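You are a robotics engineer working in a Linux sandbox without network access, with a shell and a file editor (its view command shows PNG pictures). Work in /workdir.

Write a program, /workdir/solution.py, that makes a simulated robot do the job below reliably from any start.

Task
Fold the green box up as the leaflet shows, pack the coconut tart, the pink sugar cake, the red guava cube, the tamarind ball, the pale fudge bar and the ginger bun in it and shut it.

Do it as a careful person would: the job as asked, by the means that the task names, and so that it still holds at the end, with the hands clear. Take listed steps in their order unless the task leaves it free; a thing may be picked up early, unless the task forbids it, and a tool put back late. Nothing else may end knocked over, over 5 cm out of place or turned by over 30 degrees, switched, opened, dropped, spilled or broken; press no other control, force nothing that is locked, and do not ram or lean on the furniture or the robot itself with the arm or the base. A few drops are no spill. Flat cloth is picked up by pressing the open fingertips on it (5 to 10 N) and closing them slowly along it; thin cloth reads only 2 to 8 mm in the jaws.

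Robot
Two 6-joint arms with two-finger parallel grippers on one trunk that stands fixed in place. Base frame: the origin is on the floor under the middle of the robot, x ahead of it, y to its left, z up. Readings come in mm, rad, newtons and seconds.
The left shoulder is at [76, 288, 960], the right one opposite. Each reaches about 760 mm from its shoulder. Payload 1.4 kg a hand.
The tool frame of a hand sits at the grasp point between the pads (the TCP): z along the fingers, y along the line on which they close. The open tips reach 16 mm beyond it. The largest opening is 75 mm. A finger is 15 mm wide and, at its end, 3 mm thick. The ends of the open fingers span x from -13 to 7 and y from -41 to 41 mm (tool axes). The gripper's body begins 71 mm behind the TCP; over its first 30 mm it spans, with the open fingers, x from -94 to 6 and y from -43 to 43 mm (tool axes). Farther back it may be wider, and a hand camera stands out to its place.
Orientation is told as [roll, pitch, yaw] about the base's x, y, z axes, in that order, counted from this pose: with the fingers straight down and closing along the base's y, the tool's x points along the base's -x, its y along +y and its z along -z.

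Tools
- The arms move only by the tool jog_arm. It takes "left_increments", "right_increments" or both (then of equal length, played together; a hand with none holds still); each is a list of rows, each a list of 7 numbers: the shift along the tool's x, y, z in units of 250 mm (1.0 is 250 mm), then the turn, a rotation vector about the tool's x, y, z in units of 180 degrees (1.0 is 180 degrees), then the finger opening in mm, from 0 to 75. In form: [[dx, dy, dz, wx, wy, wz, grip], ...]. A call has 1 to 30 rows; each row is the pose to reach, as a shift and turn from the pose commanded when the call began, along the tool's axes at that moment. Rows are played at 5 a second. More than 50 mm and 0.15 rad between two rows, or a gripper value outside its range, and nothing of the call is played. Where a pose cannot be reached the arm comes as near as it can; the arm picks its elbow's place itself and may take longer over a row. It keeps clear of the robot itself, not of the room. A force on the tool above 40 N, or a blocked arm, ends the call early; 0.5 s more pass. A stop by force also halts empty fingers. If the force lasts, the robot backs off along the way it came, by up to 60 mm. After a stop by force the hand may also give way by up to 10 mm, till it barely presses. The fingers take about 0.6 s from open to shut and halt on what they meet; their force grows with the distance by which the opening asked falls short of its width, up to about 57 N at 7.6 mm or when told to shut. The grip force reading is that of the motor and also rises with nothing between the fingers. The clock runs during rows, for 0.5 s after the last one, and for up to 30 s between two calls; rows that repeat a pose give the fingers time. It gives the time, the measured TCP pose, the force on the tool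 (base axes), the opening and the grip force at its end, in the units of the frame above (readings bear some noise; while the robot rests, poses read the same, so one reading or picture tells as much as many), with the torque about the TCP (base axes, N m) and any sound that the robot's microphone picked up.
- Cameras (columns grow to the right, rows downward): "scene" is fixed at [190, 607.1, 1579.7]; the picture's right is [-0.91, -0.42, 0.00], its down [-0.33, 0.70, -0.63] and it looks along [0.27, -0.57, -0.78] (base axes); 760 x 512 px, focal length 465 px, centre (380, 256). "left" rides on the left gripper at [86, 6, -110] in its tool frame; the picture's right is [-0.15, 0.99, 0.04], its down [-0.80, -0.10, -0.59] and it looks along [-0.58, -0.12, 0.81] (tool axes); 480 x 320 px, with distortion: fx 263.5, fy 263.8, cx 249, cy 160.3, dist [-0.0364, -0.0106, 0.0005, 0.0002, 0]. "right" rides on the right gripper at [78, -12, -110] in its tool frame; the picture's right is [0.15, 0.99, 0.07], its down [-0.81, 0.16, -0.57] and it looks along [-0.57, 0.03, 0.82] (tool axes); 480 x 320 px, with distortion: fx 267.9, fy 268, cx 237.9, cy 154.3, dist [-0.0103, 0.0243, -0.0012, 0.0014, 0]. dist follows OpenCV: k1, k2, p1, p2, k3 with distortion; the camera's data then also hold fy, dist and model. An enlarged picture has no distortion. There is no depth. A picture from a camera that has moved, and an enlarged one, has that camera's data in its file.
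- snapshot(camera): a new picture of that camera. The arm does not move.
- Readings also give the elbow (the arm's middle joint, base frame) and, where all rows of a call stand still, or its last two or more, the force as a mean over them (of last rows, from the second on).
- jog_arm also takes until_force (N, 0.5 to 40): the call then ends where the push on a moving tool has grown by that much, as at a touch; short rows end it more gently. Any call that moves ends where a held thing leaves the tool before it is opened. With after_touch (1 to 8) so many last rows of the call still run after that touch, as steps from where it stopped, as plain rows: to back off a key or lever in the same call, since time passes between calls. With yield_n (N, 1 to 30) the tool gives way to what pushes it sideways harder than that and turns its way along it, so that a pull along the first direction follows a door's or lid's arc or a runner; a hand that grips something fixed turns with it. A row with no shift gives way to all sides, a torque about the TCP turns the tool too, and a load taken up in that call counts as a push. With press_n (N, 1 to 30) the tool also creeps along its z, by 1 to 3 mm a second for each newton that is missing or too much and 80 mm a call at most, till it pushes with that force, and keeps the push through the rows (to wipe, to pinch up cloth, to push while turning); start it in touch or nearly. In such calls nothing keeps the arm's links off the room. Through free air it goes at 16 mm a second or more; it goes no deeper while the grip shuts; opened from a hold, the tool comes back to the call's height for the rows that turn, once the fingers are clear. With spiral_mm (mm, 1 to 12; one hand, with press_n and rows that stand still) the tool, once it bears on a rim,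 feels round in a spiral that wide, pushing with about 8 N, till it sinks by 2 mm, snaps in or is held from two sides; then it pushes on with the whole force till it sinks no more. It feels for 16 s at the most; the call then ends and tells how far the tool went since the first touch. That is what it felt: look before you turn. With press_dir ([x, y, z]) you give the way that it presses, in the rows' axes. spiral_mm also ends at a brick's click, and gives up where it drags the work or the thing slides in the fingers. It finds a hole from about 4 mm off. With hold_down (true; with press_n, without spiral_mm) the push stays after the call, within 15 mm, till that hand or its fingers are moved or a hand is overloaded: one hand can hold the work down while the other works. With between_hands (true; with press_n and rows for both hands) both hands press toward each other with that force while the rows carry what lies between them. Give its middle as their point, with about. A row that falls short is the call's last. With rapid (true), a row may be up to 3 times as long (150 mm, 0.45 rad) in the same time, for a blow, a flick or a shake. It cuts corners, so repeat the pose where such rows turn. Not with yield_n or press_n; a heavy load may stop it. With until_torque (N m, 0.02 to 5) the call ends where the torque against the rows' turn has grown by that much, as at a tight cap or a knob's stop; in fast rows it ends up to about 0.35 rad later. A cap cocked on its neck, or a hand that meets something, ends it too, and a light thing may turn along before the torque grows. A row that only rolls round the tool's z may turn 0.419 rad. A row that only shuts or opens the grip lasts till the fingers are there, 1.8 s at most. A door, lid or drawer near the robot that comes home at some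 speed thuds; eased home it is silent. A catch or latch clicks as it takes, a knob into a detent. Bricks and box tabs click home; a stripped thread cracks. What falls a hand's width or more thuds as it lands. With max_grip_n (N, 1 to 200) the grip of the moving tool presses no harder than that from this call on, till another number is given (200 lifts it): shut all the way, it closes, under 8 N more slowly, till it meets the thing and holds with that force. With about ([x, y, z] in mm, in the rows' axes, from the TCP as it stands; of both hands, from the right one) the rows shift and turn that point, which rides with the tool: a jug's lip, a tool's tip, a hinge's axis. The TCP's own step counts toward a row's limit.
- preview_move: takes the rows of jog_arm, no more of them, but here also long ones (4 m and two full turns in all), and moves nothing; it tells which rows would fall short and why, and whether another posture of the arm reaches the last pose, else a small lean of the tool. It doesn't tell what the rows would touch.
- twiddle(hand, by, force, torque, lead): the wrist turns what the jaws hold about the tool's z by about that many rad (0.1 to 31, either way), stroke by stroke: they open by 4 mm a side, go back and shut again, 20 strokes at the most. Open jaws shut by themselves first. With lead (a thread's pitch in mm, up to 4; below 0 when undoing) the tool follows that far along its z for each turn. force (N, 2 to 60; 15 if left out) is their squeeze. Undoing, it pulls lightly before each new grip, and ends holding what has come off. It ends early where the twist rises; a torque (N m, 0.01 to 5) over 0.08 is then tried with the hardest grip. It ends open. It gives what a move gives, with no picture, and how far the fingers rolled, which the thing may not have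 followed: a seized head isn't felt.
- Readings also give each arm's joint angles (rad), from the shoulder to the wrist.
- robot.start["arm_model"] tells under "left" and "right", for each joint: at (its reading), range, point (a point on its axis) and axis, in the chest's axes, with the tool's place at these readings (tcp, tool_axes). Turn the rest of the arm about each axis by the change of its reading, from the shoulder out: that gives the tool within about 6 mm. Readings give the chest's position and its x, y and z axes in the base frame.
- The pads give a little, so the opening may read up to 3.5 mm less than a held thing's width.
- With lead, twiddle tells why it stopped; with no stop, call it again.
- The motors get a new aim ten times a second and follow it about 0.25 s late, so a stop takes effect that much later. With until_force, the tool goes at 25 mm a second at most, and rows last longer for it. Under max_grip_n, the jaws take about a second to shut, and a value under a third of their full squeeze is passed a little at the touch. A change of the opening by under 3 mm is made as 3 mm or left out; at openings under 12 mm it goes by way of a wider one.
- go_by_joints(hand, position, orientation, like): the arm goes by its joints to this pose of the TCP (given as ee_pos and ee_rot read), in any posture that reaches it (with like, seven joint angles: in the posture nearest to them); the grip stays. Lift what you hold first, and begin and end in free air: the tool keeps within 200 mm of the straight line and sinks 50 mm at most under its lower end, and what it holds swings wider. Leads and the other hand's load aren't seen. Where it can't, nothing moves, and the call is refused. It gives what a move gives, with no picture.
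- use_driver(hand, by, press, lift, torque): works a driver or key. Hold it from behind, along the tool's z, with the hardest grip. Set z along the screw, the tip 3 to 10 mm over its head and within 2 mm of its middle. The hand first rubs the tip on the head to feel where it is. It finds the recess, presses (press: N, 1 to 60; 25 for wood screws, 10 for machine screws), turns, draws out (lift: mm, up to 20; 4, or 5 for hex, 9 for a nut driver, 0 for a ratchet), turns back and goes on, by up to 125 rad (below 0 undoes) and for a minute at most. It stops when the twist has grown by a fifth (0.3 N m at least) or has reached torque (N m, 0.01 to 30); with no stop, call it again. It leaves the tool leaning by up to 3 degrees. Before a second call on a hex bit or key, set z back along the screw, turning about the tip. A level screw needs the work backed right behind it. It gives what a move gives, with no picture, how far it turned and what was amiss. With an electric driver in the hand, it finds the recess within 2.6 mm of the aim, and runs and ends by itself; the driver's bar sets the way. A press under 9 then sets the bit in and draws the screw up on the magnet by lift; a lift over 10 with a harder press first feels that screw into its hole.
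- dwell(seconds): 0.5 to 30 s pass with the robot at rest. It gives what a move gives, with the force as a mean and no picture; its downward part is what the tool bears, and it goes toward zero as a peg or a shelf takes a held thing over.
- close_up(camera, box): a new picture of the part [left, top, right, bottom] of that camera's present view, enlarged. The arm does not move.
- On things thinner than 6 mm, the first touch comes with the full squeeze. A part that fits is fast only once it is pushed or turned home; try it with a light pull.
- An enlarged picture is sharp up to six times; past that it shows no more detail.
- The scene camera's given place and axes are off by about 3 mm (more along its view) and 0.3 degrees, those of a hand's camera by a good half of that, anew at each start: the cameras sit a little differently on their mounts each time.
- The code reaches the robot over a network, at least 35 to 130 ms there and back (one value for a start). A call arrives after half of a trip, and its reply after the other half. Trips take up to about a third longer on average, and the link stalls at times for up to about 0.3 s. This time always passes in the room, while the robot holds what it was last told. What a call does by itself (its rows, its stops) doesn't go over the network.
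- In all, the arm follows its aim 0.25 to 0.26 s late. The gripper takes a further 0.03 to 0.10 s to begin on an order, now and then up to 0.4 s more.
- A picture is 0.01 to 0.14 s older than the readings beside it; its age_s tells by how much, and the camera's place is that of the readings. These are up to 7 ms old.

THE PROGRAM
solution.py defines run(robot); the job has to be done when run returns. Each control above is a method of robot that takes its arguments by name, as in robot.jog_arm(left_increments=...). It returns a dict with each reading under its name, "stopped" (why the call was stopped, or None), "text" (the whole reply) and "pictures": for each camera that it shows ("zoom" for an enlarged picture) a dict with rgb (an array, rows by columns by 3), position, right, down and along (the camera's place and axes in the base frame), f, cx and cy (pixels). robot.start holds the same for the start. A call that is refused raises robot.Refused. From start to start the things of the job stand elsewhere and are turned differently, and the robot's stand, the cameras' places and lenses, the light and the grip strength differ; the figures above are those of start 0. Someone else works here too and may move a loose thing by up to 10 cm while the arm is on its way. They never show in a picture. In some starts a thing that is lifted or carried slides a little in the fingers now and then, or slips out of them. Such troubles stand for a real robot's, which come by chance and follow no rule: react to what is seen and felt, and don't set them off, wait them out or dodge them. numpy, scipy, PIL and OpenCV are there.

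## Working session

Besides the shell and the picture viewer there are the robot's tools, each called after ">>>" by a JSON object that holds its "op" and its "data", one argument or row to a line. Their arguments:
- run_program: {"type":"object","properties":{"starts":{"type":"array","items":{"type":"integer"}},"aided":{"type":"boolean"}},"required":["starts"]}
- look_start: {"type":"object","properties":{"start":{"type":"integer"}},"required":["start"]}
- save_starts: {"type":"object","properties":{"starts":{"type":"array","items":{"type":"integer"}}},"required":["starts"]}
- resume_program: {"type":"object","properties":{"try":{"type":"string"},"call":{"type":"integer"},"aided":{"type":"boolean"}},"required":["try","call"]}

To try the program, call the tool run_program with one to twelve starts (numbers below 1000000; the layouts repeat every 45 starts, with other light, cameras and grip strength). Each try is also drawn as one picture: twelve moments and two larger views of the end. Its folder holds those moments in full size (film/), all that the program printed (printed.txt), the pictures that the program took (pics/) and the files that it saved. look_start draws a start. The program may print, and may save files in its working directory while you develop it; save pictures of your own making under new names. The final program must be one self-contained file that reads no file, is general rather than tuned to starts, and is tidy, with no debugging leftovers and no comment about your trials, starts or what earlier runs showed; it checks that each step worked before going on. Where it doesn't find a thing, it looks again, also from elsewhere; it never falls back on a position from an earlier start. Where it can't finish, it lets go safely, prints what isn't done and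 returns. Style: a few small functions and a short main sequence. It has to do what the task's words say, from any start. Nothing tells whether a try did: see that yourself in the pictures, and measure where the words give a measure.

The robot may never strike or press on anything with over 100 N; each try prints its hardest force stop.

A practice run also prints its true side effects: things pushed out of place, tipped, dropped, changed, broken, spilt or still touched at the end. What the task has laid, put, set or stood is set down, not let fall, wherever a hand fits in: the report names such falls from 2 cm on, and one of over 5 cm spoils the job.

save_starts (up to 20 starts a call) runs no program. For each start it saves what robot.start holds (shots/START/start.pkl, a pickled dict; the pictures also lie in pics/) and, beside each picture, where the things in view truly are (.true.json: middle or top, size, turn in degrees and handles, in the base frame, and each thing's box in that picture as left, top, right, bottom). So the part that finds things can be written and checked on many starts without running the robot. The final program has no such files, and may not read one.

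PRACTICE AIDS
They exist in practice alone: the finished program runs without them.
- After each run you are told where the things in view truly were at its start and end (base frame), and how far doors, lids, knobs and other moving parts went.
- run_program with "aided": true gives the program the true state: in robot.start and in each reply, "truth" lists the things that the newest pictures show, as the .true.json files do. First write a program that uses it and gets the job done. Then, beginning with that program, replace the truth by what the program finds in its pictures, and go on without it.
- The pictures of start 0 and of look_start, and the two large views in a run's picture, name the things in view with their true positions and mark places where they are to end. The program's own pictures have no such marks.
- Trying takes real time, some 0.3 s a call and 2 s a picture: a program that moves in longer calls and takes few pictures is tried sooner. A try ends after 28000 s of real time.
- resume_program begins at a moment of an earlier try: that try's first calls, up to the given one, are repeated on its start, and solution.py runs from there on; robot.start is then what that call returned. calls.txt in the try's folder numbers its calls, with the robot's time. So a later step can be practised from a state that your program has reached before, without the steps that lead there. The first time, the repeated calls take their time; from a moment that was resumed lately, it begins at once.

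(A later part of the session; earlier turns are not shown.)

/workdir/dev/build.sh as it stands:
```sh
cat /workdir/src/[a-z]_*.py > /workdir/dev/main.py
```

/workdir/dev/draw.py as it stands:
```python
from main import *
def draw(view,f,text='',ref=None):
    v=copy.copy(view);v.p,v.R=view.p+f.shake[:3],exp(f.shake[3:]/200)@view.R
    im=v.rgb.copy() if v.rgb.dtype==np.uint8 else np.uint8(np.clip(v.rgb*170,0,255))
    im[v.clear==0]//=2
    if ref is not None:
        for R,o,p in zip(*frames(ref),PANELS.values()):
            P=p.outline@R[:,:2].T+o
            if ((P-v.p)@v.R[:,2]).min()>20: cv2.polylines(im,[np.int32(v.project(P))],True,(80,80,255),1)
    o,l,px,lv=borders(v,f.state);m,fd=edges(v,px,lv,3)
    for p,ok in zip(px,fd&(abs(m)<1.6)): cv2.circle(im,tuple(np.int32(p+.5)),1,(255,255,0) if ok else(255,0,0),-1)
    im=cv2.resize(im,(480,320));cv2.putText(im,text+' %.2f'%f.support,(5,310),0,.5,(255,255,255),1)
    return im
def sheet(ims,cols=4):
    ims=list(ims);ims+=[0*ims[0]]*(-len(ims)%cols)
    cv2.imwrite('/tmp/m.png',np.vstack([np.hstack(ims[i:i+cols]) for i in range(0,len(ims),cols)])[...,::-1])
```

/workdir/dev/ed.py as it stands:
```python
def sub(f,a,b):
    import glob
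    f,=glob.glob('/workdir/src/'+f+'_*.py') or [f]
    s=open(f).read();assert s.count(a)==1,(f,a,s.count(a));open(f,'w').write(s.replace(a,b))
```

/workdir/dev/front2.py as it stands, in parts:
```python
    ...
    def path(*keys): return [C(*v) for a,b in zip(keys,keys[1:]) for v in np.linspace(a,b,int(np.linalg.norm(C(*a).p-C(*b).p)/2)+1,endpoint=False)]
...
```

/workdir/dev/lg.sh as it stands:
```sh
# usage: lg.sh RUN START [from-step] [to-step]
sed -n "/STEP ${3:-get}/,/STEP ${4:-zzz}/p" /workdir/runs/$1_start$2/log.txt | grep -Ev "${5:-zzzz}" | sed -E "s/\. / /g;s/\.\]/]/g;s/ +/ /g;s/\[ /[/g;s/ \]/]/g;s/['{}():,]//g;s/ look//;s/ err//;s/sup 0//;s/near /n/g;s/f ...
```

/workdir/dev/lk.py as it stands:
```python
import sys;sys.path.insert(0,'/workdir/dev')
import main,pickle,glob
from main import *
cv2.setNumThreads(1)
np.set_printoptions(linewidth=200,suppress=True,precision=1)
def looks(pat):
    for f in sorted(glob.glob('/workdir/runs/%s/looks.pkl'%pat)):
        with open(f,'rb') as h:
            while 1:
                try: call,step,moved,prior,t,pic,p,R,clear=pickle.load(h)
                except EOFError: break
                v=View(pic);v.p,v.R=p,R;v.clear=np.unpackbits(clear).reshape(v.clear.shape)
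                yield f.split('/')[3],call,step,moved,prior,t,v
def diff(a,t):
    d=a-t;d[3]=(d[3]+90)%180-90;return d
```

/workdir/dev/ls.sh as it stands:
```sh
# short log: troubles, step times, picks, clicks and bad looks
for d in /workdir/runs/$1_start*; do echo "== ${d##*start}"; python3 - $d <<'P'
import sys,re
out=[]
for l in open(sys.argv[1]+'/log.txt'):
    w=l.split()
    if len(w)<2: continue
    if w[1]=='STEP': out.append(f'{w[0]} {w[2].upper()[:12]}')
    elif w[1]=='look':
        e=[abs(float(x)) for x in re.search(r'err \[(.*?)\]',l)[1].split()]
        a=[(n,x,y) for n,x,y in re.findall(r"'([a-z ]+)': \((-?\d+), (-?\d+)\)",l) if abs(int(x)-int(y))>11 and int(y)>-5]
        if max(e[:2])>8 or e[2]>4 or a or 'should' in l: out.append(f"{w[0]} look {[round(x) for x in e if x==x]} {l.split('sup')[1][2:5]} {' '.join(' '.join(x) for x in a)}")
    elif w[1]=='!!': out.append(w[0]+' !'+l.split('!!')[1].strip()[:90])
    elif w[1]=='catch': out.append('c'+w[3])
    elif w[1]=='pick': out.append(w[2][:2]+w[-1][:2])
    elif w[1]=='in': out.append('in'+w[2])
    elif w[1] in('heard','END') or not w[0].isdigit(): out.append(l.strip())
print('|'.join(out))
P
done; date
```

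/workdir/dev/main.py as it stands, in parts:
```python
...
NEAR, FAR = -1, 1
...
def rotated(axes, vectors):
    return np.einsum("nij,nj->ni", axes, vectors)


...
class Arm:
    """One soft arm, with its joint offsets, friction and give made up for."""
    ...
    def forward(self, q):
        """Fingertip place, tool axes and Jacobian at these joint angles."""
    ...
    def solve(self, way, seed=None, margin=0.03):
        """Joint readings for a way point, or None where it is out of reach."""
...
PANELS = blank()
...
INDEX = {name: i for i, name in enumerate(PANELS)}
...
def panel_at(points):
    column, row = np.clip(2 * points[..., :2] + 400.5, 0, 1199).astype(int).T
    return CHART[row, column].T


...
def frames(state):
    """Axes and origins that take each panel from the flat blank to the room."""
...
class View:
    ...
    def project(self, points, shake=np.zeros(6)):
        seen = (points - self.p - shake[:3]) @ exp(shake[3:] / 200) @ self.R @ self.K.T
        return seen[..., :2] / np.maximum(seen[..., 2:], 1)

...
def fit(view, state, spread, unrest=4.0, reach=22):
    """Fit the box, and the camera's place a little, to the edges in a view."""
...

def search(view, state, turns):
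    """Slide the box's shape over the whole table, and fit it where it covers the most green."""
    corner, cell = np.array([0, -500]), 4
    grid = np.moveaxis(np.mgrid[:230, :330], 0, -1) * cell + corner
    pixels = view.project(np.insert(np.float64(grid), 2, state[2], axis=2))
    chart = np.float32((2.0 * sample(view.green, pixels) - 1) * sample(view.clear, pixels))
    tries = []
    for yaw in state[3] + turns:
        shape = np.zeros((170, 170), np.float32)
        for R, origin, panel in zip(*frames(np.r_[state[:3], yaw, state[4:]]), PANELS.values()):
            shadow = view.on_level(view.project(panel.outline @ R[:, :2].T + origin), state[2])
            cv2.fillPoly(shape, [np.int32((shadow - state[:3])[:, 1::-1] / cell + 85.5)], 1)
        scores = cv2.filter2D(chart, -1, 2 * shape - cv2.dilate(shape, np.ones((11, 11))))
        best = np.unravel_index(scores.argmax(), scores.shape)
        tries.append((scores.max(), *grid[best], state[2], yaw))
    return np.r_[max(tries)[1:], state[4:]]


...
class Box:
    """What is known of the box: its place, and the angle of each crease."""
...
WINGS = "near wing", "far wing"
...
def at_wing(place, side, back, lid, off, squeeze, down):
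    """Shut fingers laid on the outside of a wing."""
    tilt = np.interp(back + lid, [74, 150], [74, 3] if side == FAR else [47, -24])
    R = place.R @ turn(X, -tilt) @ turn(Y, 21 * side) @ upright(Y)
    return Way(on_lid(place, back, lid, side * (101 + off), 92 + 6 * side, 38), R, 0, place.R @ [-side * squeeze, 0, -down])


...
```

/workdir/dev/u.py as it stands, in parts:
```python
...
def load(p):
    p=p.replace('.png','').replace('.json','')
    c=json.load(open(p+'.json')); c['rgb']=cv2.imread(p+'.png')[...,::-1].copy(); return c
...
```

>>> {"op": "run_program", "data": {
  "starts": [3,14,5,6],
  "aided": true
}}

```text
start 3: the program ran to its end; ended at 1752 s after 875 calls; force stops 2, the hardest at 40 N; side effects: none; picture: runs/128_start3/film.png
truly, at the start (base frame, mm): green box middle [376.0, 155.0, 751.0], turned 4.0 degrees; coconut tart middle [526.0, -44.0, 764.0], turned 29.0 degrees; green box inside top [376.0, 157.0, 752.0], turned 4.0 degrees; pink sugar cake middle [627.0, -163.0, 764.0], turned 77.0 degrees; red guava cube middle [493.0, -156.0, 766.0], turned 115.0 degrees; tamarind ball middle [541.0, -110.0, 767.0], turned 178.0 degrees; pale fudge bar middle [462.0, -115.0, 764.0], turned 30.0 degrees; ginger bun middle [564.0, -185.0, 764.0], turned 91.0 degrees; green box left side middle [248.0, 146.0, 751.0], turned to 0.0 degrees (shut 90.0, open 0.0); green box left front ear middle [256.0, 41.0, 751.0], turned to 0.0 degrees (shut 90.0, open 0.0); green box front wall middle [383.0, 52.0, 751.0], turned to -0.0 degrees (shut 90.0, open 0.0); green box wall top middle [385.0, 27.0, 751.0], turned to -0.0 degrees (shut 90.0, open 0.0); green box left back ear middle [241.0, 248.0, 751.0],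 turned to 0.0 degrees (shut 90.0, open 0.0); green box inner wall middle [387.0, 3.0, 751.0], turned to 0.0 degrees (shut 90.0, open 0.0); green box back wall middle [368.0, 258.0, 751.0], turned to -0.0 degrees (shut 90.0, open 0.0); baking tray middle [535.0, -133.0, 753.0], turned 42.0 degrees
truly, at the end (base frame, mm): green box middle [409.0, 192.0, 751.0], turned 64.0 degrees; coconut tart middle [375.0, 205.0, 763.0], turned 123.0 degrees; green box inside top [408.0, 193.0, 752.0], turned 64.0 degrees; pink sugar cake middle [398.0, 136.0, 763.0], turned -154.0 degrees; red guava cube middle [344.0, 161.0, 765.0], turned -65.0 degrees; tamarind ball middle [401.0, 261.0, 766.0], turned -84.0 degrees; pale fudge bar middle [450.0, 231.0, 763.0], turned 115.0 degrees; ginger bun middle [427.0, 180.0, 763.0], turned -165.0 degrees; green box left side middle [363.0, 96.0, 773.0], turned to 88.4 degrees (shut 90.0, open 0.0); green box left lid wing middle [259.0, 144.0, 862.0], turned to 64.0 degrees (shut 90.0, open 0.0); green box left front ear middle [445.0, 86.0, 773.0], turned to 89.8 degrees (shut 90.0, open 0.0); green box wall top middle [480.0, 158.0, 795.0], turned to 80.2 degrees (shut 90.0, open 0.0); green box inner wall middle [477.0, 160.0, 774.0], turned to 98.7 degrees (shut 90.0, open 0.0); green box left back ear middle [302.0, 152.0, 773.0], turned to 88.3 degrees (shut 90.0, open 0.0); green box front wall middle [483.0, 157.0, 773.0], turned to 89.4 degrees (shut 90.0, open 0.0); green box lid flap middle [296.0, 247.0, 932.0], turned to 98.3 degrees (shut 90.0, open 0.0)
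truly, parts that move: green box left side turns from 90 (shut) to 0 (open) degrees: 0 at the start, 0 to 134.3 on the way, 88.4 at the end; green box left front ear turns from 90 (shut) to 0 (open) degrees: 0 at the start, -0.8 to 149.8 on the way, 89.8 at the end; green box front wall turns from 90 (shut) to 0 (open) degrees: -0 at the start, -2.3 to 91.1 on the way, 89.4 at the end; green box wall top turns from 90 (shut) to 0 (open) degrees: -0 at the start, -0.1 to 95.5 on the way, 80.2 at the end; green box left back ear turns from 90 (shut) to 0 (open) degrees: 0 at the start, -1.6 to 148.6 on the way, 88.3 at the end; green box inner wall turns from 90 (shut) to 0 (open) degrees: 0 at the start, 0 to 109.9 on the way, 98.7 at the end; green box back wall turns from 90 (shut) to 0 (open) degrees: -0 at the start, -0.8 to 80.5 on the way, 45.4 at the end; green box right side turns from 90 (shut) to 0 (open) degrees: 0 at the start, 0 to 146.5 on the way, 88.4 at the end

start 14: the program ran to its end; ended at 1578 s after 774 calls; force stops 2, the hardest at 40 N; side effects: none; picture: runs/128_start14/film.png
truly, at the start (base frame, mm): green box middle [464.0, 297.0, 737.0], turned -10.0 degrees; coconut tart middle [483.0, -5.0, 750.0], turned -5.0 degrees; green box inside top [464.0, 299.0, 738.0], turned -10.0 degrees; pink sugar cake middle [421.0, -9.0, 751.0], turned -67.0 degrees; red guava cube middle [515.0, -72.0, 753.0], turned 156.0 degrees; tamarind ball middle [467.0, -114.0, 755.0], turned -103.0 degrees; pale fudge bar middle [563.0, -117.0, 750.0], turned 143.0 degrees; ginger bun middle [507.0, -195.0, 752.0], turned 134.0 degrees; green box left front ear middle [319.0, 217.0, 737.0], turned to 0.0 degrees (shut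 90.0, open 0.0); green box wall top middle [441.0, 171.0, 737.0], turned to -0.0 degrees (shut 90.0, open 0.0); green box inner wall middle [436.0, 147.0, 737.0], turned to 0.0 degrees (shut 90.0, open 0.0); green box front wall middle [445.0, 196.0, 737.0], turned to -0.0 degrees (shut 90.0, open 0.0); green box left side middle [338.0, 321.0, 737.0], turned to 0.0 degrees (shut 90.0, open 0.0); green box right front ear middle [571.0, 171.0, 737.0], turned to 0.0 degrees (shut 90.0, open 0.0); green box left back ear middle [356.0, 421.0, 737.0], turned to 0.0 degrees (shut 90.0, open 0.0); green box back wall middle [482.0, 399.0, 737.0], turned to -0.0 degrees (shut 90.0, open 0.0)
truly, at the end (base frame, mm): green box inside top [414.0, 199.0, 738.0], turned 65.0 degrees; green box lid middle [411.0, 201.0, 776.0], turned to 92.2 degrees (shut 90.0, open 0.0); green box left lid wing middle [370.0, 107.0, 760.0], turned to 87.4 degrees (shut 90.0, open 0.0); green box left side middle [370.0, 102.0, 759.0], turned to 89.3 degrees (shut 90.0, open 0.0); green box wall top middle [487.0, 165.0, 781.0], turned to 80.2 degrees (shut 90.0, open 0.0); green box left back ear middle [310.0, 157.0, 759.0], turned to 89.8 degrees (shut 90.0, open 0.0); green box inner wall middle [483.0, 167.0, 760.0], turned to 98.7 degrees (shut 90.0, open 0.0); green box lid flap middle [478.0, 169.0, 756.0], turned to 96.2 degrees (shut 90.0, open 0.0); green box front wall middle [490.0, 164.0, 759.0], turned to 89.4 degrees (shut 90.0, open 0.0); green box back wall middle [342.0, 233.0, 759.0], turned to 90.4 degrees (shut 90.0, open 0.0); green box right lid wing middle [457.0, 293.0, 760.0], turned to 87.4 degrees (shut 90.0, open 0.0); green box right side middle [461.0, 295.0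, 759.0], turned to 89.3 degrees (shut 90.0, open 0.0); baking tray middle [486.0, -83.0, 740.0], turned -151.0 degrees
truly, parts that move: green box left front ear turns from 90 (shut) to 0 (open) degrees: 0 at the start, -1.4 to 148.6 on the way, 89.5 at the end; green box wall top turns from 90 (shut) to 0 (open) degrees: -0 at the start, -0.1 to 96.8 on the way, 80.2 at the end; green box inner wall turns from 90 (shut) to 0 (open) degrees: 0 at the start, 0 to 108.1 on the way, 98.7 at the end; green box front wall turns from 90 (shut) to 0 (open) degrees: -0 at the start, -1.6 to 91.1 on the way, 89.4 at the end; green box left side turns from 90 (shut) to 0 (open) degrees: 0 at the start, 0 to 134.8 on the way, 89.3 at the end; green box right front ear turns from 90 (shut) to 0 (open) degrees: 0 at the start, -24.9 to 150.3 on the way, 89.5 at the end; green box left back ear turns from 90 (shut) to 0 (open) degrees: 0 at the start, -1.4 to 148.6 on the way, 89.8 at the end; green box back wall turns from 90 (shut) to 0 (open) degrees: -0 at the start, -0.4 to 90.5 on the way, 90.4 at the end

start 5: the program ran to its end; ended at 1722 s after 835 calls; force stops 0; side effects: none; picture: runs/128_start5/film.png
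truly, at the start (base frame, mm): green box middle [482.0, 181.0, 740.0], turned 26.0 degrees; coconut tart middle [365.0, -26.0, 753.0], turned -157.0 degrees; green box inside top [481.0, 183.0, 742.0], turned 26.0 degrees; pink sugar cake middle [304.0, -83.0, 754.0], turned 178.0 degrees; red guava cube middle [437.0, -91.0, 755.0], turned 1.0 degrees; tamarind ball middle [382.0, -137.0, 756.0], turned 46.0 degrees; pale fudge bar middle [454.0, -145.0, 754.0], turned -97.0 degrees; ginger bun middle [408.0, -201.0, 755.0], turned -24.0 degrees; green box left side middle [367.0, 124.0, 740.0], turned to 0.0 degrees (shut 90.0, open 0.0); baking tray middle [390.0, -123.0, 743.0], turned -137.0 degrees; green box left back ear middle [322.0, 216.0, 740.0], turned to 0.0 degrees (shut 90.0, open 0.0); green box back wall middle [436.0, 274.0, 740.0], turned to -0.0 degrees (shut 90.0, open 0.0); green box left front ear middle [414.0, 30.0, 740.0], turned to 0.0 degrees (shut 90.0, open 0.0); green box left lid wing middle [286.0, 311.0, 740.0], turned to 0.0 degrees (shut 90.0, open 0.0); green box front wall middle [528.0, 88.0, 740.0], turned to -0.0 degrees (shut 90.0, open 0.0); green box lid middle [393.0, 361.0, 740.0], turned to 0.0 degrees (shut 90.0, open 0.0)
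truly, at the end (base frame, mm): green box left side middle [375.0, 108.0, 762.0], turned to 89.4 degrees (shut 90.0, open 0.0); green box left lid wing middle [374.0, 112.0, 763.0], turned to 87.4 degrees (shut 90.0, open 0.0); green box lid middle [416.0, 207.0, 780.0], turned to 92.1 degrees (shut 90.0, open 0.0); green box wall top middle [491.0, 172.0, 784.0], turned to 80.8 degrees (shut 90.0, open 0.0); green box inner wall middle [488.0, 173.0, 763.0], turned to 98.1 degrees (shut 90.0, open 0.0); green box lid flap middle [482.0, 176.0, 759.0], turned to 97.7 degrees (shut 90.0, open 0.0); green box front wall middle [494.0, 170.0, 762.0], turned to 89.4 degrees (shut 90.0, open 0.0); green box back wall middle [346.0, 239.0, 762.0], turned to 90.5 degrees (shut 90.0, open 0.0); baking tray middle [390.0, -123.0, 743.0], turned -137.0 degrees; green box right lid wing middle [461.0, 299.0, 763.0], turned to 87.4 degrees (shut 90.0, open 0.0); green box right side middle [465.0, 301.0, 762.0], turned to 89.4 degrees (shut 90.0, open 0.0); leaflet middle [766.0, 268.0, 872.0], turned -90.0 degrees
truly, parts that move: green box left side turns from 90 (shut) to 0 (open) degrees: 0 at the start, 0 to 133.8 on the way, 89.4 at the end; green box left back ear turns from 90 (shut) to 0 (open) degrees: 0 at the start, -0.7 to 148.7 on the way, 90 at the end; green box back wall turns from 90 (shut) to 0 (open) degrees: -0 at the start, -0.9 to 90.6 on the way, 90.5 at the end; green box left front ear turns from 90 (shut) to 0 (open) degrees: 0 at the start, -0.6 to 148.5 on the way, 89.5 at the end; green box left lid wing turns from 90 (shut) to 0 (open) degrees: 0 at the start, 0 to 97.5 on the way, 87.4 at the end; green box front wall turns from 90 (shut) to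 0 (open) degrees: -0 at the start, -1.6 to 90.9 on the way, 89.4 at the end; green box lid turns from 90 (shut) to 0 (open) degrees: 0 at the start, -0.3 to 92.1 on the way, 92.1 at the end; green box wall top turns from 90 (shut) to 0 (open) degrees: -0 at the start, -0.1 to 97 on the way, 80.8 at the end

start 6: the program ran to its end; ended at 1961 s after 976 calls; force stops 1, the hardest at 116 N; side effects: none; picture: runs/128_start6/film.png
truly, at the start (base frame, mm): green box middle [412.0, 267.0, 751.0], turned 8.0 degrees; coconut tart middle [538.0, -245.0, 764.0], turned 42.0 degrees; green box inside top [412.0, 269.0, 752.0], turned 8.0 degrees; pink sugar cake middle [383.0, -142.0, 766.0], turned 143.0 degrees; red guava cube middle [463.0, -160.0, 766.0], turned -142.0 degrees; tamarind ball middle [503.0, -103.0, 768.0], turned -10.0 degrees; pale fudge bar middle [570.0, -125.0, 764.0], turned 159.0 degrees; ginger bun middle [419.0, -90.0, 766.0], turned 97.0 degrees; green box left front ear middle [300.0, 146.0, 751.0], turned to 0.0 degrees (shut 90.0, open 0.0); green box front wall middle [426.0, 165.0, 751.0], turned to -0.0 degrees (shut 90.0, open 0.0); green box wall top middle [430.0, 140.0, 751.0], turned to -0.0 degrees (shut 90.0, open 0.0); green box left side middle [285.0, 250.0, 751.0], turned to 0.0 degrees (shut 90.0, open 0.0); green box inner wall middle [433.0, 116.0, 751.0], turned to 0.0 degrees (shut 90.0, open 0.0); green box left back ear middle [272.0, 352.0, 751.0], turned to 0.0 degrees (shut 90.0, open 0.0); green box back wall middle [399.0, 370.0, 751.0], turned to -0.0 degrees (shut 90.0, open 0.0); green box right front ear middle [553.0, 180.0, 751.0], turned to 0.0 degrees (shut 90.0,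 open 0.0)
truly, at the end (base frame, mm): green box inside top [414.0, 208.0, 752.0], turned 67.0 degrees; green box lid middle [410.0, 209.0, 790.0], turned to 94.4 degrees (shut 90.0, open 0.0); green box wall top middle [488.0, 177.0, 794.0], turned to 83.4 degrees (shut 90.0, open 0.0); green box left side middle [374.0, 109.0, 773.0], turned to 89.6 degrees (shut 90.0, open 0.0); green box inner wall middle [484.0, 178.0, 774.0], turned to 95.6 degrees (shut 90.0, open 0.0); green box lid flap middle [476.0, 181.0, 770.0], turned to 100.4 degrees (shut 90.0, open 0.0); green box front wall middle [491.0, 175.0, 773.0], turned to 89.4 degrees (shut 90.0, open 0.0); green box back wall middle [339.0, 239.0, 773.0], turned to 88.3 degrees (shut 90.0, open 0.0); green box right lid wing middle [451.0, 303.0, 774.0], turned to 87.5 degrees (shut 90.0, open 0.0); green box right side middle [456.0, 305.0, 773.0], turned to 90.0 degrees (shut 90.0, open 0.0); leaflet middle [689.0, 294.0, 882.0], turned -89.0 degrees; baking tray middle [492.0, -159.0, 754.0], turned -120.0 degrees
truly, parts that move: green box left front ear turns from 90 (shut) to 0 (open) degrees: 0 at the start, -1 to 149.6 on the way, 89.5 at the end; green box front wall turns from 90 (shut) to 0 (open) degrees: -0 at the start, -2.2 to 90.9 on the way, 89.4 at the end; green box wall top turns from 90 (shut) to 0 (open) degrees: -0 at the start, -0.1 to 98.3 on the way, 83.4 at the end; green box left side turns from 90 (shut) to 0 (open) degrees: 0 at the start, 0 to 133.9 on the way, 89.6 at the end; green box inner wall turns from 90 (shut) to 0 (open) degrees: 0 at the start, 0 to 109.1 on the way, 95.6 at the end; green box left back ear turns from 90 (shut) to 0 (open) degrees: 0 at the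 start, -2.3 to 148.4 on the way, 89 at the end; green box back wall turns from 90 (shut) to 0 (open) degrees: -0 at the start, -1 to 88.4 on the way, 88.3 at the end; green box right front ear turns from 90 (shut) to 0 (open) degrees: 0 at the start, -25.8 to 147.8 on the way, 89.5 at the end
```

```bash
cd /workdir && sh dev/ls.sh 128
```

```text
== 14
0 GET_BEARINGS|74 SIDES_UP|c2.0|c2.0|205 EARS_IN|264 FRONT_WALL_U|290 FRONT_WALL_O|329 heard  click, click|337 BACK_WALL_UP|352 WINGS_UP|c3.8|c2.0|455 FLAP_IN|c2.6|509 SET_DOWN|522 PACK|in0|ta74|in0|ta31|in1|re30|in2|co38|in3|pa25|in4|co39|in5|pi38|in6|712 LID_OVER|726 SHUT|774 END real 2037
== 3
0 GET_BEARINGS|82 SIDES_UP|c2.1|c2.1|c2.1|267 EARS_IN|328 FRONT_WALL_U|357 FRONT_WALL_O|399 heard  click, click|407 BACK_WALL_UP|422 WINGS_UP|c2.3|c4.8|542 FLAP_IN|c2.5|598 look [12, 4, 1] .62 |598 SET_DOWN|610 PACK|in0|ta32|in1|co38|in2|re74|in2|re31|in3|pa26|in4|gi39|in5|pi36|in6|815 LID_OVER|828 SHUT|875 look [4, 1, 0] .75 near wing 86 64|875 END real 2221
== 5
0 GET_BEARINGS|94 SIDES_UP|c2.1|c2.1|234 EARS_IN|294 FRONT_WALL_U|321 FRONT_WALL_O|359 heard  click, click|367 BACK_WALL_UP|382 WINGS_UP|c2.1|c2.6|495 FLAP_IN|c2.6|551 SET_DOWN|563 PACK|in0|pi35|in1|gi38|in2|ta30|in3|co39|in4|pa74|in4|pa42|in5|re23|in6|740 LID_OVER|753 SHUT|792 look [6, 6, 0] .57 lid 34 64 near wing 69 86|792 !shut: the wings are not inside the walls|799 look [4, 6, 0] .71 lid 32 64 near wing 70 86 far wing 69 86|828 look [28, 62, 0] .69 lid 63 90|835 END real 2207
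== 6
0 GET_BEARINGS|80 SIDES_UP|c1.9|c1.9|c0.0|233 !sides_up: the fingers missed the panel|c2.6|c1.9|326 EARS_IN|384 FRONT_WALL_U|414 FRONT_WALL_O|453 heard  click, click|461 BACK_WALL_UP|475 WINGS_UP|c1.9|c4.8|585 FLAP_IN|c3.3|649 SET_DOWN|661 PACK|in0|pi75|in0|pi34|in1|gi41|in2|re31|in3|co41|in4|ta35|in5|pa26|in5|pa40|in6|869 LID_OVER|882 SHUT|924 look [2, 1, 0] .76 near wing 46 65|924 !shut: the wings are not inside the walls|931 look [2, 2, 0] .80 near wing 46 65|941 look [1, 0, 0] .82 near wing 46 65|976 END real 2526
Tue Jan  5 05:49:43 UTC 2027
```

```bash
cd /workdir && for s in 3 5 6 14; do sh dev/lg.sh 128 $s lid_over; done; grep -n -i "stop" runs/128_start{3,6,14}/calls.txt | head; cd dev; cat > t13.py <<'E'
from lk import *
from draw import *
ims=[]
for a in sys.argv[1:]:
  run,*calls=a.split(',')
  for run,call,step,moved,prior,t,v in looks(run):
    if str(call) in calls:
        loose=np.r_[[False]*4,[n in moved for n in PANELS]]
        sp=np.where(loose,12,np.r_[10,10,0,4,0.3+1.5*(np.abs(prior[4:])>5)])
        f=fit(v,prior,sp);ims.append(draw(v,f,run[-2:]+' '+str(call)))
sheet(ims,3)
E
python3 t13.py 128_start3,866,867,868,869,875 128_start5,792,799,828 128_start6,924
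```

```text
815 STEP lid_over t 1623.3|828 [356 165 0] [1.7 2.2 0.1] .73 lid 31 27 |828 STEP shut t 1661.2|832 pinch w 2.1 e [1 -0 2]|838 [419 203 64] [2 0.8 0.4] .74 lid 31 27 |868 [415 191 63] [4.4 -4.8 -0.4] .72 front 95 89 lid 57 58 flap 87 97 nfront ear 85 90 nwing 86 85 |875 [414 193 64] [3.9 -1.3 -0.1] .75 front 95 89 flap 87 98 nfront ear 85 90 nwing 86 64 |875 END|
740 STEP lid_over t 1531.1|753 [372 163 0] [0.6 -1.1 -0.5] .49 lid 26 26 nback ear 83 88 nwing 52 47 |753 STEP shut t 1568.2|758 pinch w 2.1 e [0 -0 -0]|764 [421 207 65] [3.4 0.4 -0.3] .59 nwing 52 47 |792 [423 213 65] [6.2 5.7 -0.3] .57 lid 34 64 nwing 69 86 |792 !! shut the wings are not inside the walls|799 [421 213 65] [4.2 6.4 -0.2] .71 lid 32 64 nwing 70 86 fwing 69 86 |828 [388 144 65] [-27.7 -62.4 -0.4] .69 front 94 89 lid 63 90 nwing 86 87 |835 [419 207 64] [2.9 1.2 -0.9] .78 lid 91 92 nback ear 85 90 nwing 76 87 |835 END|
869 STEP lid_over t 1750.1|882 [371 167 0] [1 1.1 -0.7] .69 lid 30 27 |882 STEP shut t 1787.5|887 pinch w 2.2 e [0 0 -0]|893 [417 205 64] [0.4 0.2 -0.7] .82  |924 [397 179 70] [1.5 0.7 -0.1] .76 lid 42 34 nwing 46 65 |924 !! shut the wings are not inside the walls|931 [398 180 70] [2.1 1.7 -0.1] .80 lid 43 34 nwing 46 65 |935 pinch w 2.2 e [2 0 -0]|941 [416 206 66] [1.1 0.2 -0.4] .82 lid 43 34 nwing 46 65 |969 [418 214 67] [6.9 7 -0.8] .75 front 93 89 lid 64 61 nwing 86 86 |976 [409 209 67] [2.9 2.3 -0.2] .92 front 95 89 lid 99 94 nwing 86 88 |976 END|
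712 STEP lid_over t 1445.1|726 [365 170 0] [2.1 -2.8 0.2] .68 lid 27 27 |726 STEP shut t 1483.8|731 pinch w 2.0 e [0 0 0]|737 [418 206 65] [2.3 -0.8 -0.2] .67  |767 [417 208 66] [2 1.7 1.4] .59 lid 63 63 nwing 80 86 |774 [416 207 65] [1.1 1.3 -0.5] .74 lid 92 92 nback ear 85 90 nwing 80 87 |774 END|
```

View /tmp/m.png

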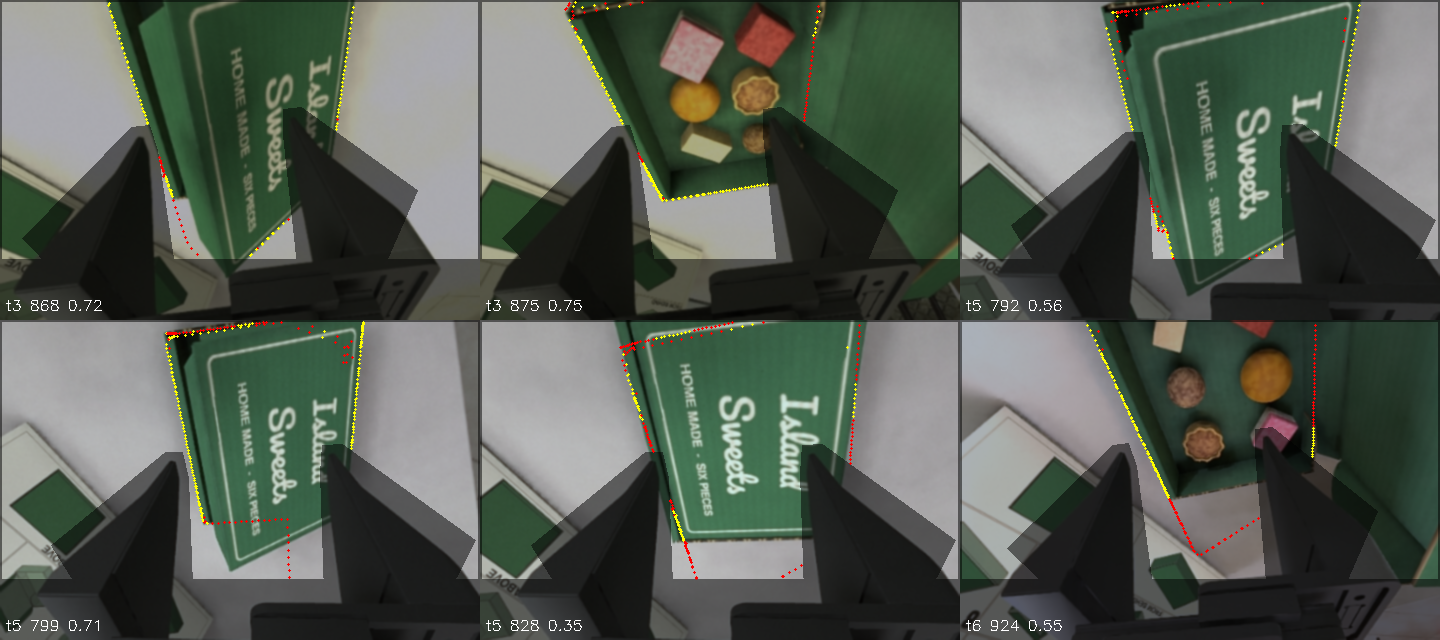

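```bash
cd /workdir && grep -n "go_by" runs/128_start{3,6,14}/calls.txt | cut -d/ -f2- | awk '{printf "%s %s|",$1,$2}'; echo; awk '$1>=893 && $1<=976 {printf "%s:%.1f ",$1,$2-t} {t=$2}' runs/128_start6/calls.txt; echo;  awk '$1>=860 {printf "%s:%.1f ",$1,$2-t} {t=$2}' runs/128_start3/calls.txt; cd dev; python3 - <<'E'
import sys;sys.path.insert(0,'.')
import harness,pickle
from main import *
from builtins import print
np.set_printoptions(precision=2)
L,R,box,_,_=pickle.load(open('/workdir/runs/128_start6/at893.pkl','rb'))
for k in (48,30,70),(48,30,28),(51,33,0),(72,40,0),(88,50,0),(90,68,0):
    print(k,L.solve(at_wing(box.place,FAR,*k,0,0)),R.solve(at_wing(box.place,NEAR,*k,0,0)))
print(L.range.T)
E
```

```text
128_start3/calls.txt:119:119 252.8|128_start3/calls.txt:160:160 344.6|128_start3/calls.txt:179:179 380.4|128_start3/calls.txt:268:268 561.7|128_start6/calls.txt:974:974 1958.1|128_start14/calls.txt:117:117 261.4|128_start14/calls.txt:135:135 297.4|128_start14/calls.txt:206:206 452.1|128_start14/calls.txt:453:453 968.2|128_start14/calls.txt:519:519 1107.8|
893:0.1 894:6.6 895:1.6 896:1.0 897:3.7 898:1.6 899:1.0 900:1.0 901:1.1 902:1.3 903:1.4 904:1.1 905:1.2 906:1.2 907:1.2 908:1.2 909:1.2 910:1.2 911:1.3 912:1.3 913:1.2 914:1.2 915:1.2 916:1.3 917:1.2 918:1.2 919:1.2 920:1.2 921:4.6 922:3.4 923:5.2 924:0.1 925:2.2 926:0.8 927:1.4 928:1.2 929:3.2 930:3.4 931:0.1 932:4.3 933:1.8 934:1.6 935:1.6 936:2.0 937:1.2 938:1.4 939:1.4 940:3.8 941:0.1 942:6.0 943:1.6 944:3.8 945:1.6 946:1.2 947:1.2 948:1.2 949:1.3 950:1.2 951:1.2 952:1.1 953:1.3 954:1.4 955:1.1 956:1.2 957:1.3 958:1.2 959:1.2 960:1.2 961:1.2 962:1.2 963:1.2 964:1.2 965:1.2 966:4.6 967:3.3 968:5.2 969:0.0 970:3.3 971:1.5 972:5.6 973:1.4 974:0.8 975:3.2 976:0.1 
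860:1.2 861:1.1 862:1.2 863:1.2 864:1.1 865:4.6 866:3.4 867:5.2 868:0.1 869:4.0 870:1.6 871:6.5 872:1.4 873:1.6 874:2.9 875:0.1 (48, 30, 70) [-0.69  0.43  1.98  0.68  0.34 -1.33] [1.31 0.39 1.83 0.53 2.3  1.51]
(48, 30, 28) [-0.64  0.27  2.21  0.44  0.35 -1.16] [1.29 0.53 1.62 0.58 2.29 1.49]
(51, 33, 0) [-0.52  0.17  2.29  0.32  0.47 -0.95] [1.22 0.61 1.48 0.61 2.18 1.45]
(72, 40, 0) [-0.25  0.41  1.82  0.68  0.88 -0.72] [0.92 0.63 1.46 0.59 1.64 1.35]
(88, 50, 0) [-0.09  0.85  1.17  1.15  1.15 -0.59] [0.71 0.86 1.27 0.69 1.19 1.28]
(90, 68, 0) [-0.05  1.16  0.77  1.41  1.25 -0.53] [0.64 1.03 1.15 0.73 1.   1.25]
[[-2.58 -1.54  0.03 -1.54  0.03 -2.06]
 [ 3.02  2.06  3.05  1.54  3.11  2.06]]
```

```bash
cd /workdir/dev; python3 - <<'E'
from lk import *
for r in '3','6','5','14':
  for run,call,step,moved,prior,t,v in looks('128_start'+r):
    if step in('shut','lid_over') or(step=='flap_in' and t[4+INDEX['flap']]>85): print(r,call,t[[0,1,3]].round(),[float(t[4+INDEX[n]]) for n in('back','lid','flap','near wing','far wing','top','near side')])
E
python3 t13.py 128_start6,941,969,976
```

```text
3 598 [384. 170.  -1.] [nan, 0.4, 97.9, nan, nan, 80.2, 88.6]
3 828 [354. 162.   0.] [nan, 26.9, 88.6, 44.3, nan, 80.2, 88.6]
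3 838 [417. 202.  64.] [nan, 26.7, 88.6, 44.3, nan, 80.2, 88.6]
3 868 [410. 195.  63.] [nan, 57.9, 97.3, 84.8, nan, 80.2, 88.5]
3 875 [410. 194.  64.] [nan, nan, 98.3, 64.0, nan, 80.2, 88.4]
6 649 [390. 172.   0.] [nan, 0.1, 96.6, nan, nan, 80.9, 88.6]
6 882 [370. 166.   1.] [nan, 27.3, 96.7, 44.1, nan, 80.9, 88.6]
6 893 [417. 205.  65.] [nan, 27.3, 96.7, 44.1, nan, 80.9, 88.6]
6 924 [396. 179.  70.] [nan, 34.0, 94.4, 64.9, nan, 81.0, 90.5]
6 931 [396. 179.  70.] [nan, 34.0, 94.4, 64.9, nan, 81.0, 90.5]
6 941 [415. 206.  66.] [nan, 34.0, 94.4, 64.8, 54.9, 81.0, 90.5]
6 969 [412. 207.  68.] [nan, 61.3, 94.4, 86.0, nan, 81.0, 88.7]
6 976 [407. 207.  67.] [nan, 94.4, 100.4, 87.5, nan, 83.4, 89.6]
5 551 [388. 170.   0.] [nan, 0.3, 97.9, nan, nan, 80.8, 88.6]
5 753 [372. 164.   1.] [nan, 26.4, 98.0, 47.1, nan, 80.8, 88.6]
5 764 [418. 207.  65.] [nan, 26.2, 98.0, 47.1, nan, 80.8, 88.6]
5 792 [417. 207.  65.] [nan, 63.9, 97.9, 85.8, nan, 80.8, 88.5]
5 799 [417. 207.  65.] [nan, 63.9, 97.9, 85.8, 85.8, 80.8, 88.5]
5 828 [416. 206.  65.] [nan, 89.8, 97.7, 87.3, nan, 80.8, 89.0]
5 835 [416. 206.  65.] [nan, 92.1, 97.7, 87.4, nan, 80.8, 89.4]
14 509 [388. 171.  -1.] [nan, 0.3, 96.2, nan, nan, 80.1, 88.6]
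14 726 [363. 173.   0.] [nan, 26.8, 96.4, 45.9, nan, 80.2, 88.6]
14 737 [416. 207.  65.] [nan, 26.5, 96.4, 45.9, nan, 80.2, 88.6]
14 767 [415. 206.  65.] [nan, 63.0, 96.3, 85.8, nan, 80.2, 88.5]
14 774 [415. 206.  65.] [nan, 92.2, 96.2, 87.4, nan, 80.2, 89.3]
```

View /tmp/m.png

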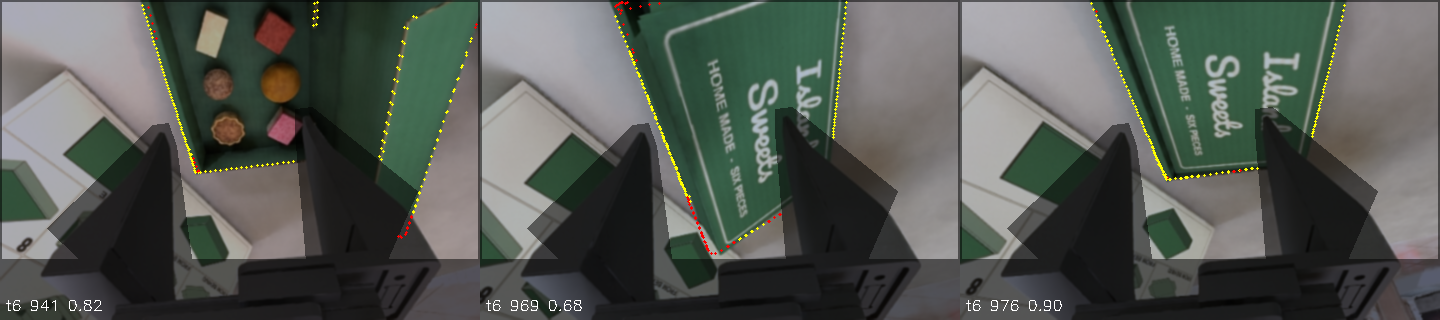

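```bash
cd /workdir/dev; cat > clr.py <<'E'
import sys;sys.path.insert(0,'/workdir/dev')
import harness,pickle,main,traceback
from main import *
from builtins import print
from scipy.spatial import cKDTree
g=np.moveaxis(np.mgrid[-150:150:4,-176:314:4,:1],0,-1).reshape(-1,3).astype(float);own=panel_at(g);g,own=g[own>=0],own[own>=0]
def cloud(box):
    A,O=frames(box.state);return rotated(A[own],g)+O[own]
def hand(grip):
    P=[(x,s*(grip/2+t),z) for s in(-1,1) for z,xs,ts in((0,(0,),(0,3)),(-20,(-12,7),(0,7)),(-40,(-35,7),(0,16)),(-60,(-65,-30,8),(0,25)),(-76,(-91,-45,10),(0,29))) for x in xs for t in ts]
    B=[(x,y,z) for x in(-94,-70,-45,-20,5) for y in(-45,-20,0,20,45) for z in(-87,-115)]+[(x,y,z) for x in(-75,-15) for y in(-30,30) for z in(-140,-170,-195)]
    C=[(x,y,z) for x in(30,65,105) for y in(-20,20) for z in(-115,-145)]
    return np.array(P+B+C,float),['f']*len(P)+['b']*len(B)+['c']*len(C)
def play(s,path,options,others=None):
    if others: play(s,path,{});play(s.other,others,{});return
    st=[f for f in traceback.extract_stack() if f.filename.endswith('main.py')];T=cKDTree(cloud(box));best=(1e9,)
    for i,(q,way) in enumerate(path):
        p,R,_=s.forward(q+s.offset);H,K=hand(way.grip);d,j=T.query(p+H@R.T);k=d.argmin();best=min(best,(round(d[k]),K[k],list(PANELS)[own[j[k]]],'%d/%d'%(i+1,len(path))))
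    if st[-1].name=='swing' and best[0]<35: print(s.name,'>'.join(f'{f.name}:{f.lineno}' for f in st[-3:-1]),best)
    s.aim,s.way=path[-1];s.q=s.command=s.aim;s.clicks=2
Arm.play=play;Box.look=lambda *a,**k:None
Arm.width=property(lambda s:9 if any(f.name in('back_wall_up','lock_tabs') for f in traceback.extract_stack()) else 60 if traceback.extract_stack()[-2].name=='stroke' else 2.5)
main.hand_view=lambda a:None;harness.say=lambda *a:0
for r in sys.argv[2:]:
    steps=sys.argv[1].split(',')
    L,R,box,_,_=pickle.load(open(f'/workdir/runs/{r}/{steps[0]}.pkl','rb'));print('==',r)
    for n in steps:
        try: getattr(main,n)(L,R,box)
        except Trouble as e: print(e)
E
python3 clr.py lid_over,shut 128_start3 128_start6 128_start14
```

```text
== 128_start3
left lid_over:1370>survey:623 (21, 'f', 'flap', '3/5')
left shut:1417>wings_in:1387 (25, 'f', 'far wing', '21/27')
left wings_in:1403>survey:623 (23, 'f', 'lid', '21/22')
left shut:1418 (33, 'f', 'lid', '11/11')
== 128_start6
left lid_over:1370>survey:623 (23, 'f', 'flap', '4/6')
left shut:1417>wings_in:1387 (26, 'f', 'far wing', '21/27')
left wings_in:1403>survey:623 (25, 'f', 'lid', '20/22')
left shut:1418 (33, 'f', 'lid', '11/11')
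== 128_start14
left lid_over:1370>survey:623 (23, 'f', 'flap', '3/5')
left shut:1417>wings_in:1387 (22, 'f', 'far wing', '20/29')
left wings_in:1403>survey:623 (21, 'f', 'lid', '23/23')
left shut:1418 (33, 'f', 'lid', '11/11')
```

```bash
cd /workdir/dev; python3 - <<'E'
from lk import *
for r in '3','6':
  for run,call,step,moved,prior,t,v in looks('128_start'+r):
    if step in('set_down','pack'): print(r,call,t[[0,1,3]].round(),*[float(t[4+INDEX[n]]) for n in('back','lid','flap','near wing','far wing')],end='|')
E
python3 clr.py flap_in,set_down 128_start3;  python3 clr.py sides_up,ears_in,front_wall_up,front_wall_over,back_wall_up,wings_up 128_start3
```

```text
3 610 [354. 162.   0.] 36.7 -0.3 nan nan nan|3 613 [354. 162.   0.] 36.7 -0.3 nan nan nan|3 644 [354. 162.   0.] 36.6 -0.3 nan nan nan|3 670 [354. 162.   0.] 36.6 -0.3 nan nan nan|3 687 [354. 162.   0.] 36.6 -0.3 nan nan nan|3 720 [354. 162.   0.] 36.6 -0.3 nan nan nan|3 746 [354. 162.   0.] 36.6 -0.3 nan nan nan|3 781 [354. 162.   0.] 36.6 -0.3 nan nan nan|3 814 [354. 162.   0.] 36.6 -0.3 nan nan nan|6 661 [370. 166.   1.] 38.2 -0.4 nan nan nan|6 664 [370. 166.   1.] 38.2 -0.4 96.7 nan nan|6 675 [370. 166.   1.] 38.2 -0.4 nan nan nan|6 699 [370. 166.   1.] 38.2 -0.4 96.7 nan nan|6 728 [370. 165.   1.] 38.1 -0.4 96.7 nan nan|6 758 [370. 165.   1.] 38.1 -0.4 nan nan nan|6 787 [370. 165.   1.] 38.1 -0.4 96.7 nan nan|6 817 [370. 165.   1.] 38.1 -0.4 nan nan nan|6 837 [370. 165.   1.] 38.1 -0.4 nan nan nan|6 868 [370. 165.   1.] 38.1 -0.4 nan nan nan|== 128_start3
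== 128_start3
left front_wall_over:1030>pinch:850 (34, 'f', 'near back ear', '20/21')
right front_wall_over:1032>roll_over:999 (26, 'f', 'inner', '6/6')
```

```bash
cd /workdir && python3 - <<'E'
import sys;sys.path.insert(0,'dev')
from ed import sub
sub('b','''def search(view''','''def misfit(view, seen):
    """The share of the box's shape that is not green, and of the green that is not the box."""
    shape = 0 * view.green
    for R, origin, panel in zip(*frames(seen.state), PANELS.values()):
        cv2.fillPoly(shape, [np.int32(view.project(panel.outline @ R[:, :2].T + origin, seen.shake))], 1)
    wrong = cv2.erode((shape ^ view.green) & view.clear, np.ones((5, 5)))
    return wrong.sum() / (((shape | view.green) & view.clear).sum() + 1)


def search(view''')
E
sh dev/build.sh; cd dev; cat > t14.py <<'E'
from lk import *
import collections
res=collections.defaultdict(list)
for pat in sys.argv[1:]:
  for i,(run,call,step,moved,prior,t,v) in enumerate(looks(pat)):
    if step in('sides_up','wings_up','pack') and i%3: continue
    loose=np.r_[[False]*4,[n in moved for n in PANELS]]
    sp=np.where(loose,12,np.r_[10,10,0,4,0.3+1.5*(np.abs(prior[4:])>5)])
    f=fit(v,prior,sp);res[step].append((f.support,misfit(v,f)))
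    if step=='shut' and moved:
        o=[]
        for a in(48,30,55,55),(84,62,86,86),(90,91,87,87):
            g=prior.copy();g[[4+INDEX[n] for n in('back','lid',*WINGS)]]=a;g[:2]=t[:2];f=fit(v,g,sp);o.append('%.2f-%.2f %d,%d'%(f.support,misfit(v,f),*f.state[8:10]))
        print(run,call,t[9],o)
for k,r in res.items(): r=np.array(r);print(k,len(r),'misfit',np.percentile(r[:,1]*100,[50,90,100]),'net',np.percentile((r[:,0]-r[:,1])*100,[0,10,50]))
E
python3 t14.py '128_*'
```

```text
128_start14 767 63.0 ['0.42-0.31 48,30', '0.59-0.02 89,63', '0.60-0.02 89,68']
128_start14 774 92.2 ['0.70-0.30 48,30', '0.57-0.12 89,61', '0.73-0.05 90,91']
128_start3 868 57.9 ['0.51-0.47 47,29', '0.74-0.08 81,56', '0.54-0.15 78,99']
128_start3 875 nan ['0.74-0.19 47,29', '0.43-0.59 75,58', '0.74-0.59 97,82']
128_start5 792 63.9 ['0.32-0.33 48,30', '0.57-0.10 85,66', '0.45-0.12 85,84']
128_start5 828 89.8 ['0.54-0.35 48,30', '0.33-0.19 85,63', '0.84-0.11 87,92']
128_start5 835 92.1 ['0.60-0.24 47,30', '0.72-0.08 87,59', '0.77-0.05 90,91']
128_start6 924 34.0 ['0.76-0.14 40,41', '0.61-0.56 89,63', '0.82-0.56 98,80']
128_start6 969 61.3 ['0.53-0.45 47,29', '0.68-0.08 87,63', '0.64-0.14 81,99']
128_start6 976 94.4 ['0.79-0.46 48,30', '0.58-0.23 84,56', '0.89-0.14 82,97']
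sides_up 25 misfit [0.2 6.2 7.1] net [67.7 68.5 76.7]
ears_in 8 misfit [0.6 5.2 7.2] net [52.2 58.2 74.1]
front_wall_up 4 misfit [0.4 4.4 6.1] net [68.2 69.3 75.1]
front_wall_over 8 misfit [0.2 1.5 1.5] net [69.6 73.5 82.5]
back_wall_up 4 misfit [0.3 1.4 1.7] net [63.8 64.3 71. ]
wings_up 15 misfit [ 0.  12.3 18.3] net [59.7 65.9 77.8]
flap_in 24 misfit [0.2 2.7 3. ] net [39.5 43.4 70.2]
set_down 4 misfit [0.2 1.8 2.5] net [50.6 55.4 71.9]
pack 11 misfit [10.5 20.5 24.3] net [30.6 33.8 46.7]
lid_over 4 misfit [11.7 13.  13.3] net [37.8 39.  48.5]
shut 17 misfit [14.8 51.1 58.6] net [-27.6   8.2  57.1]
```

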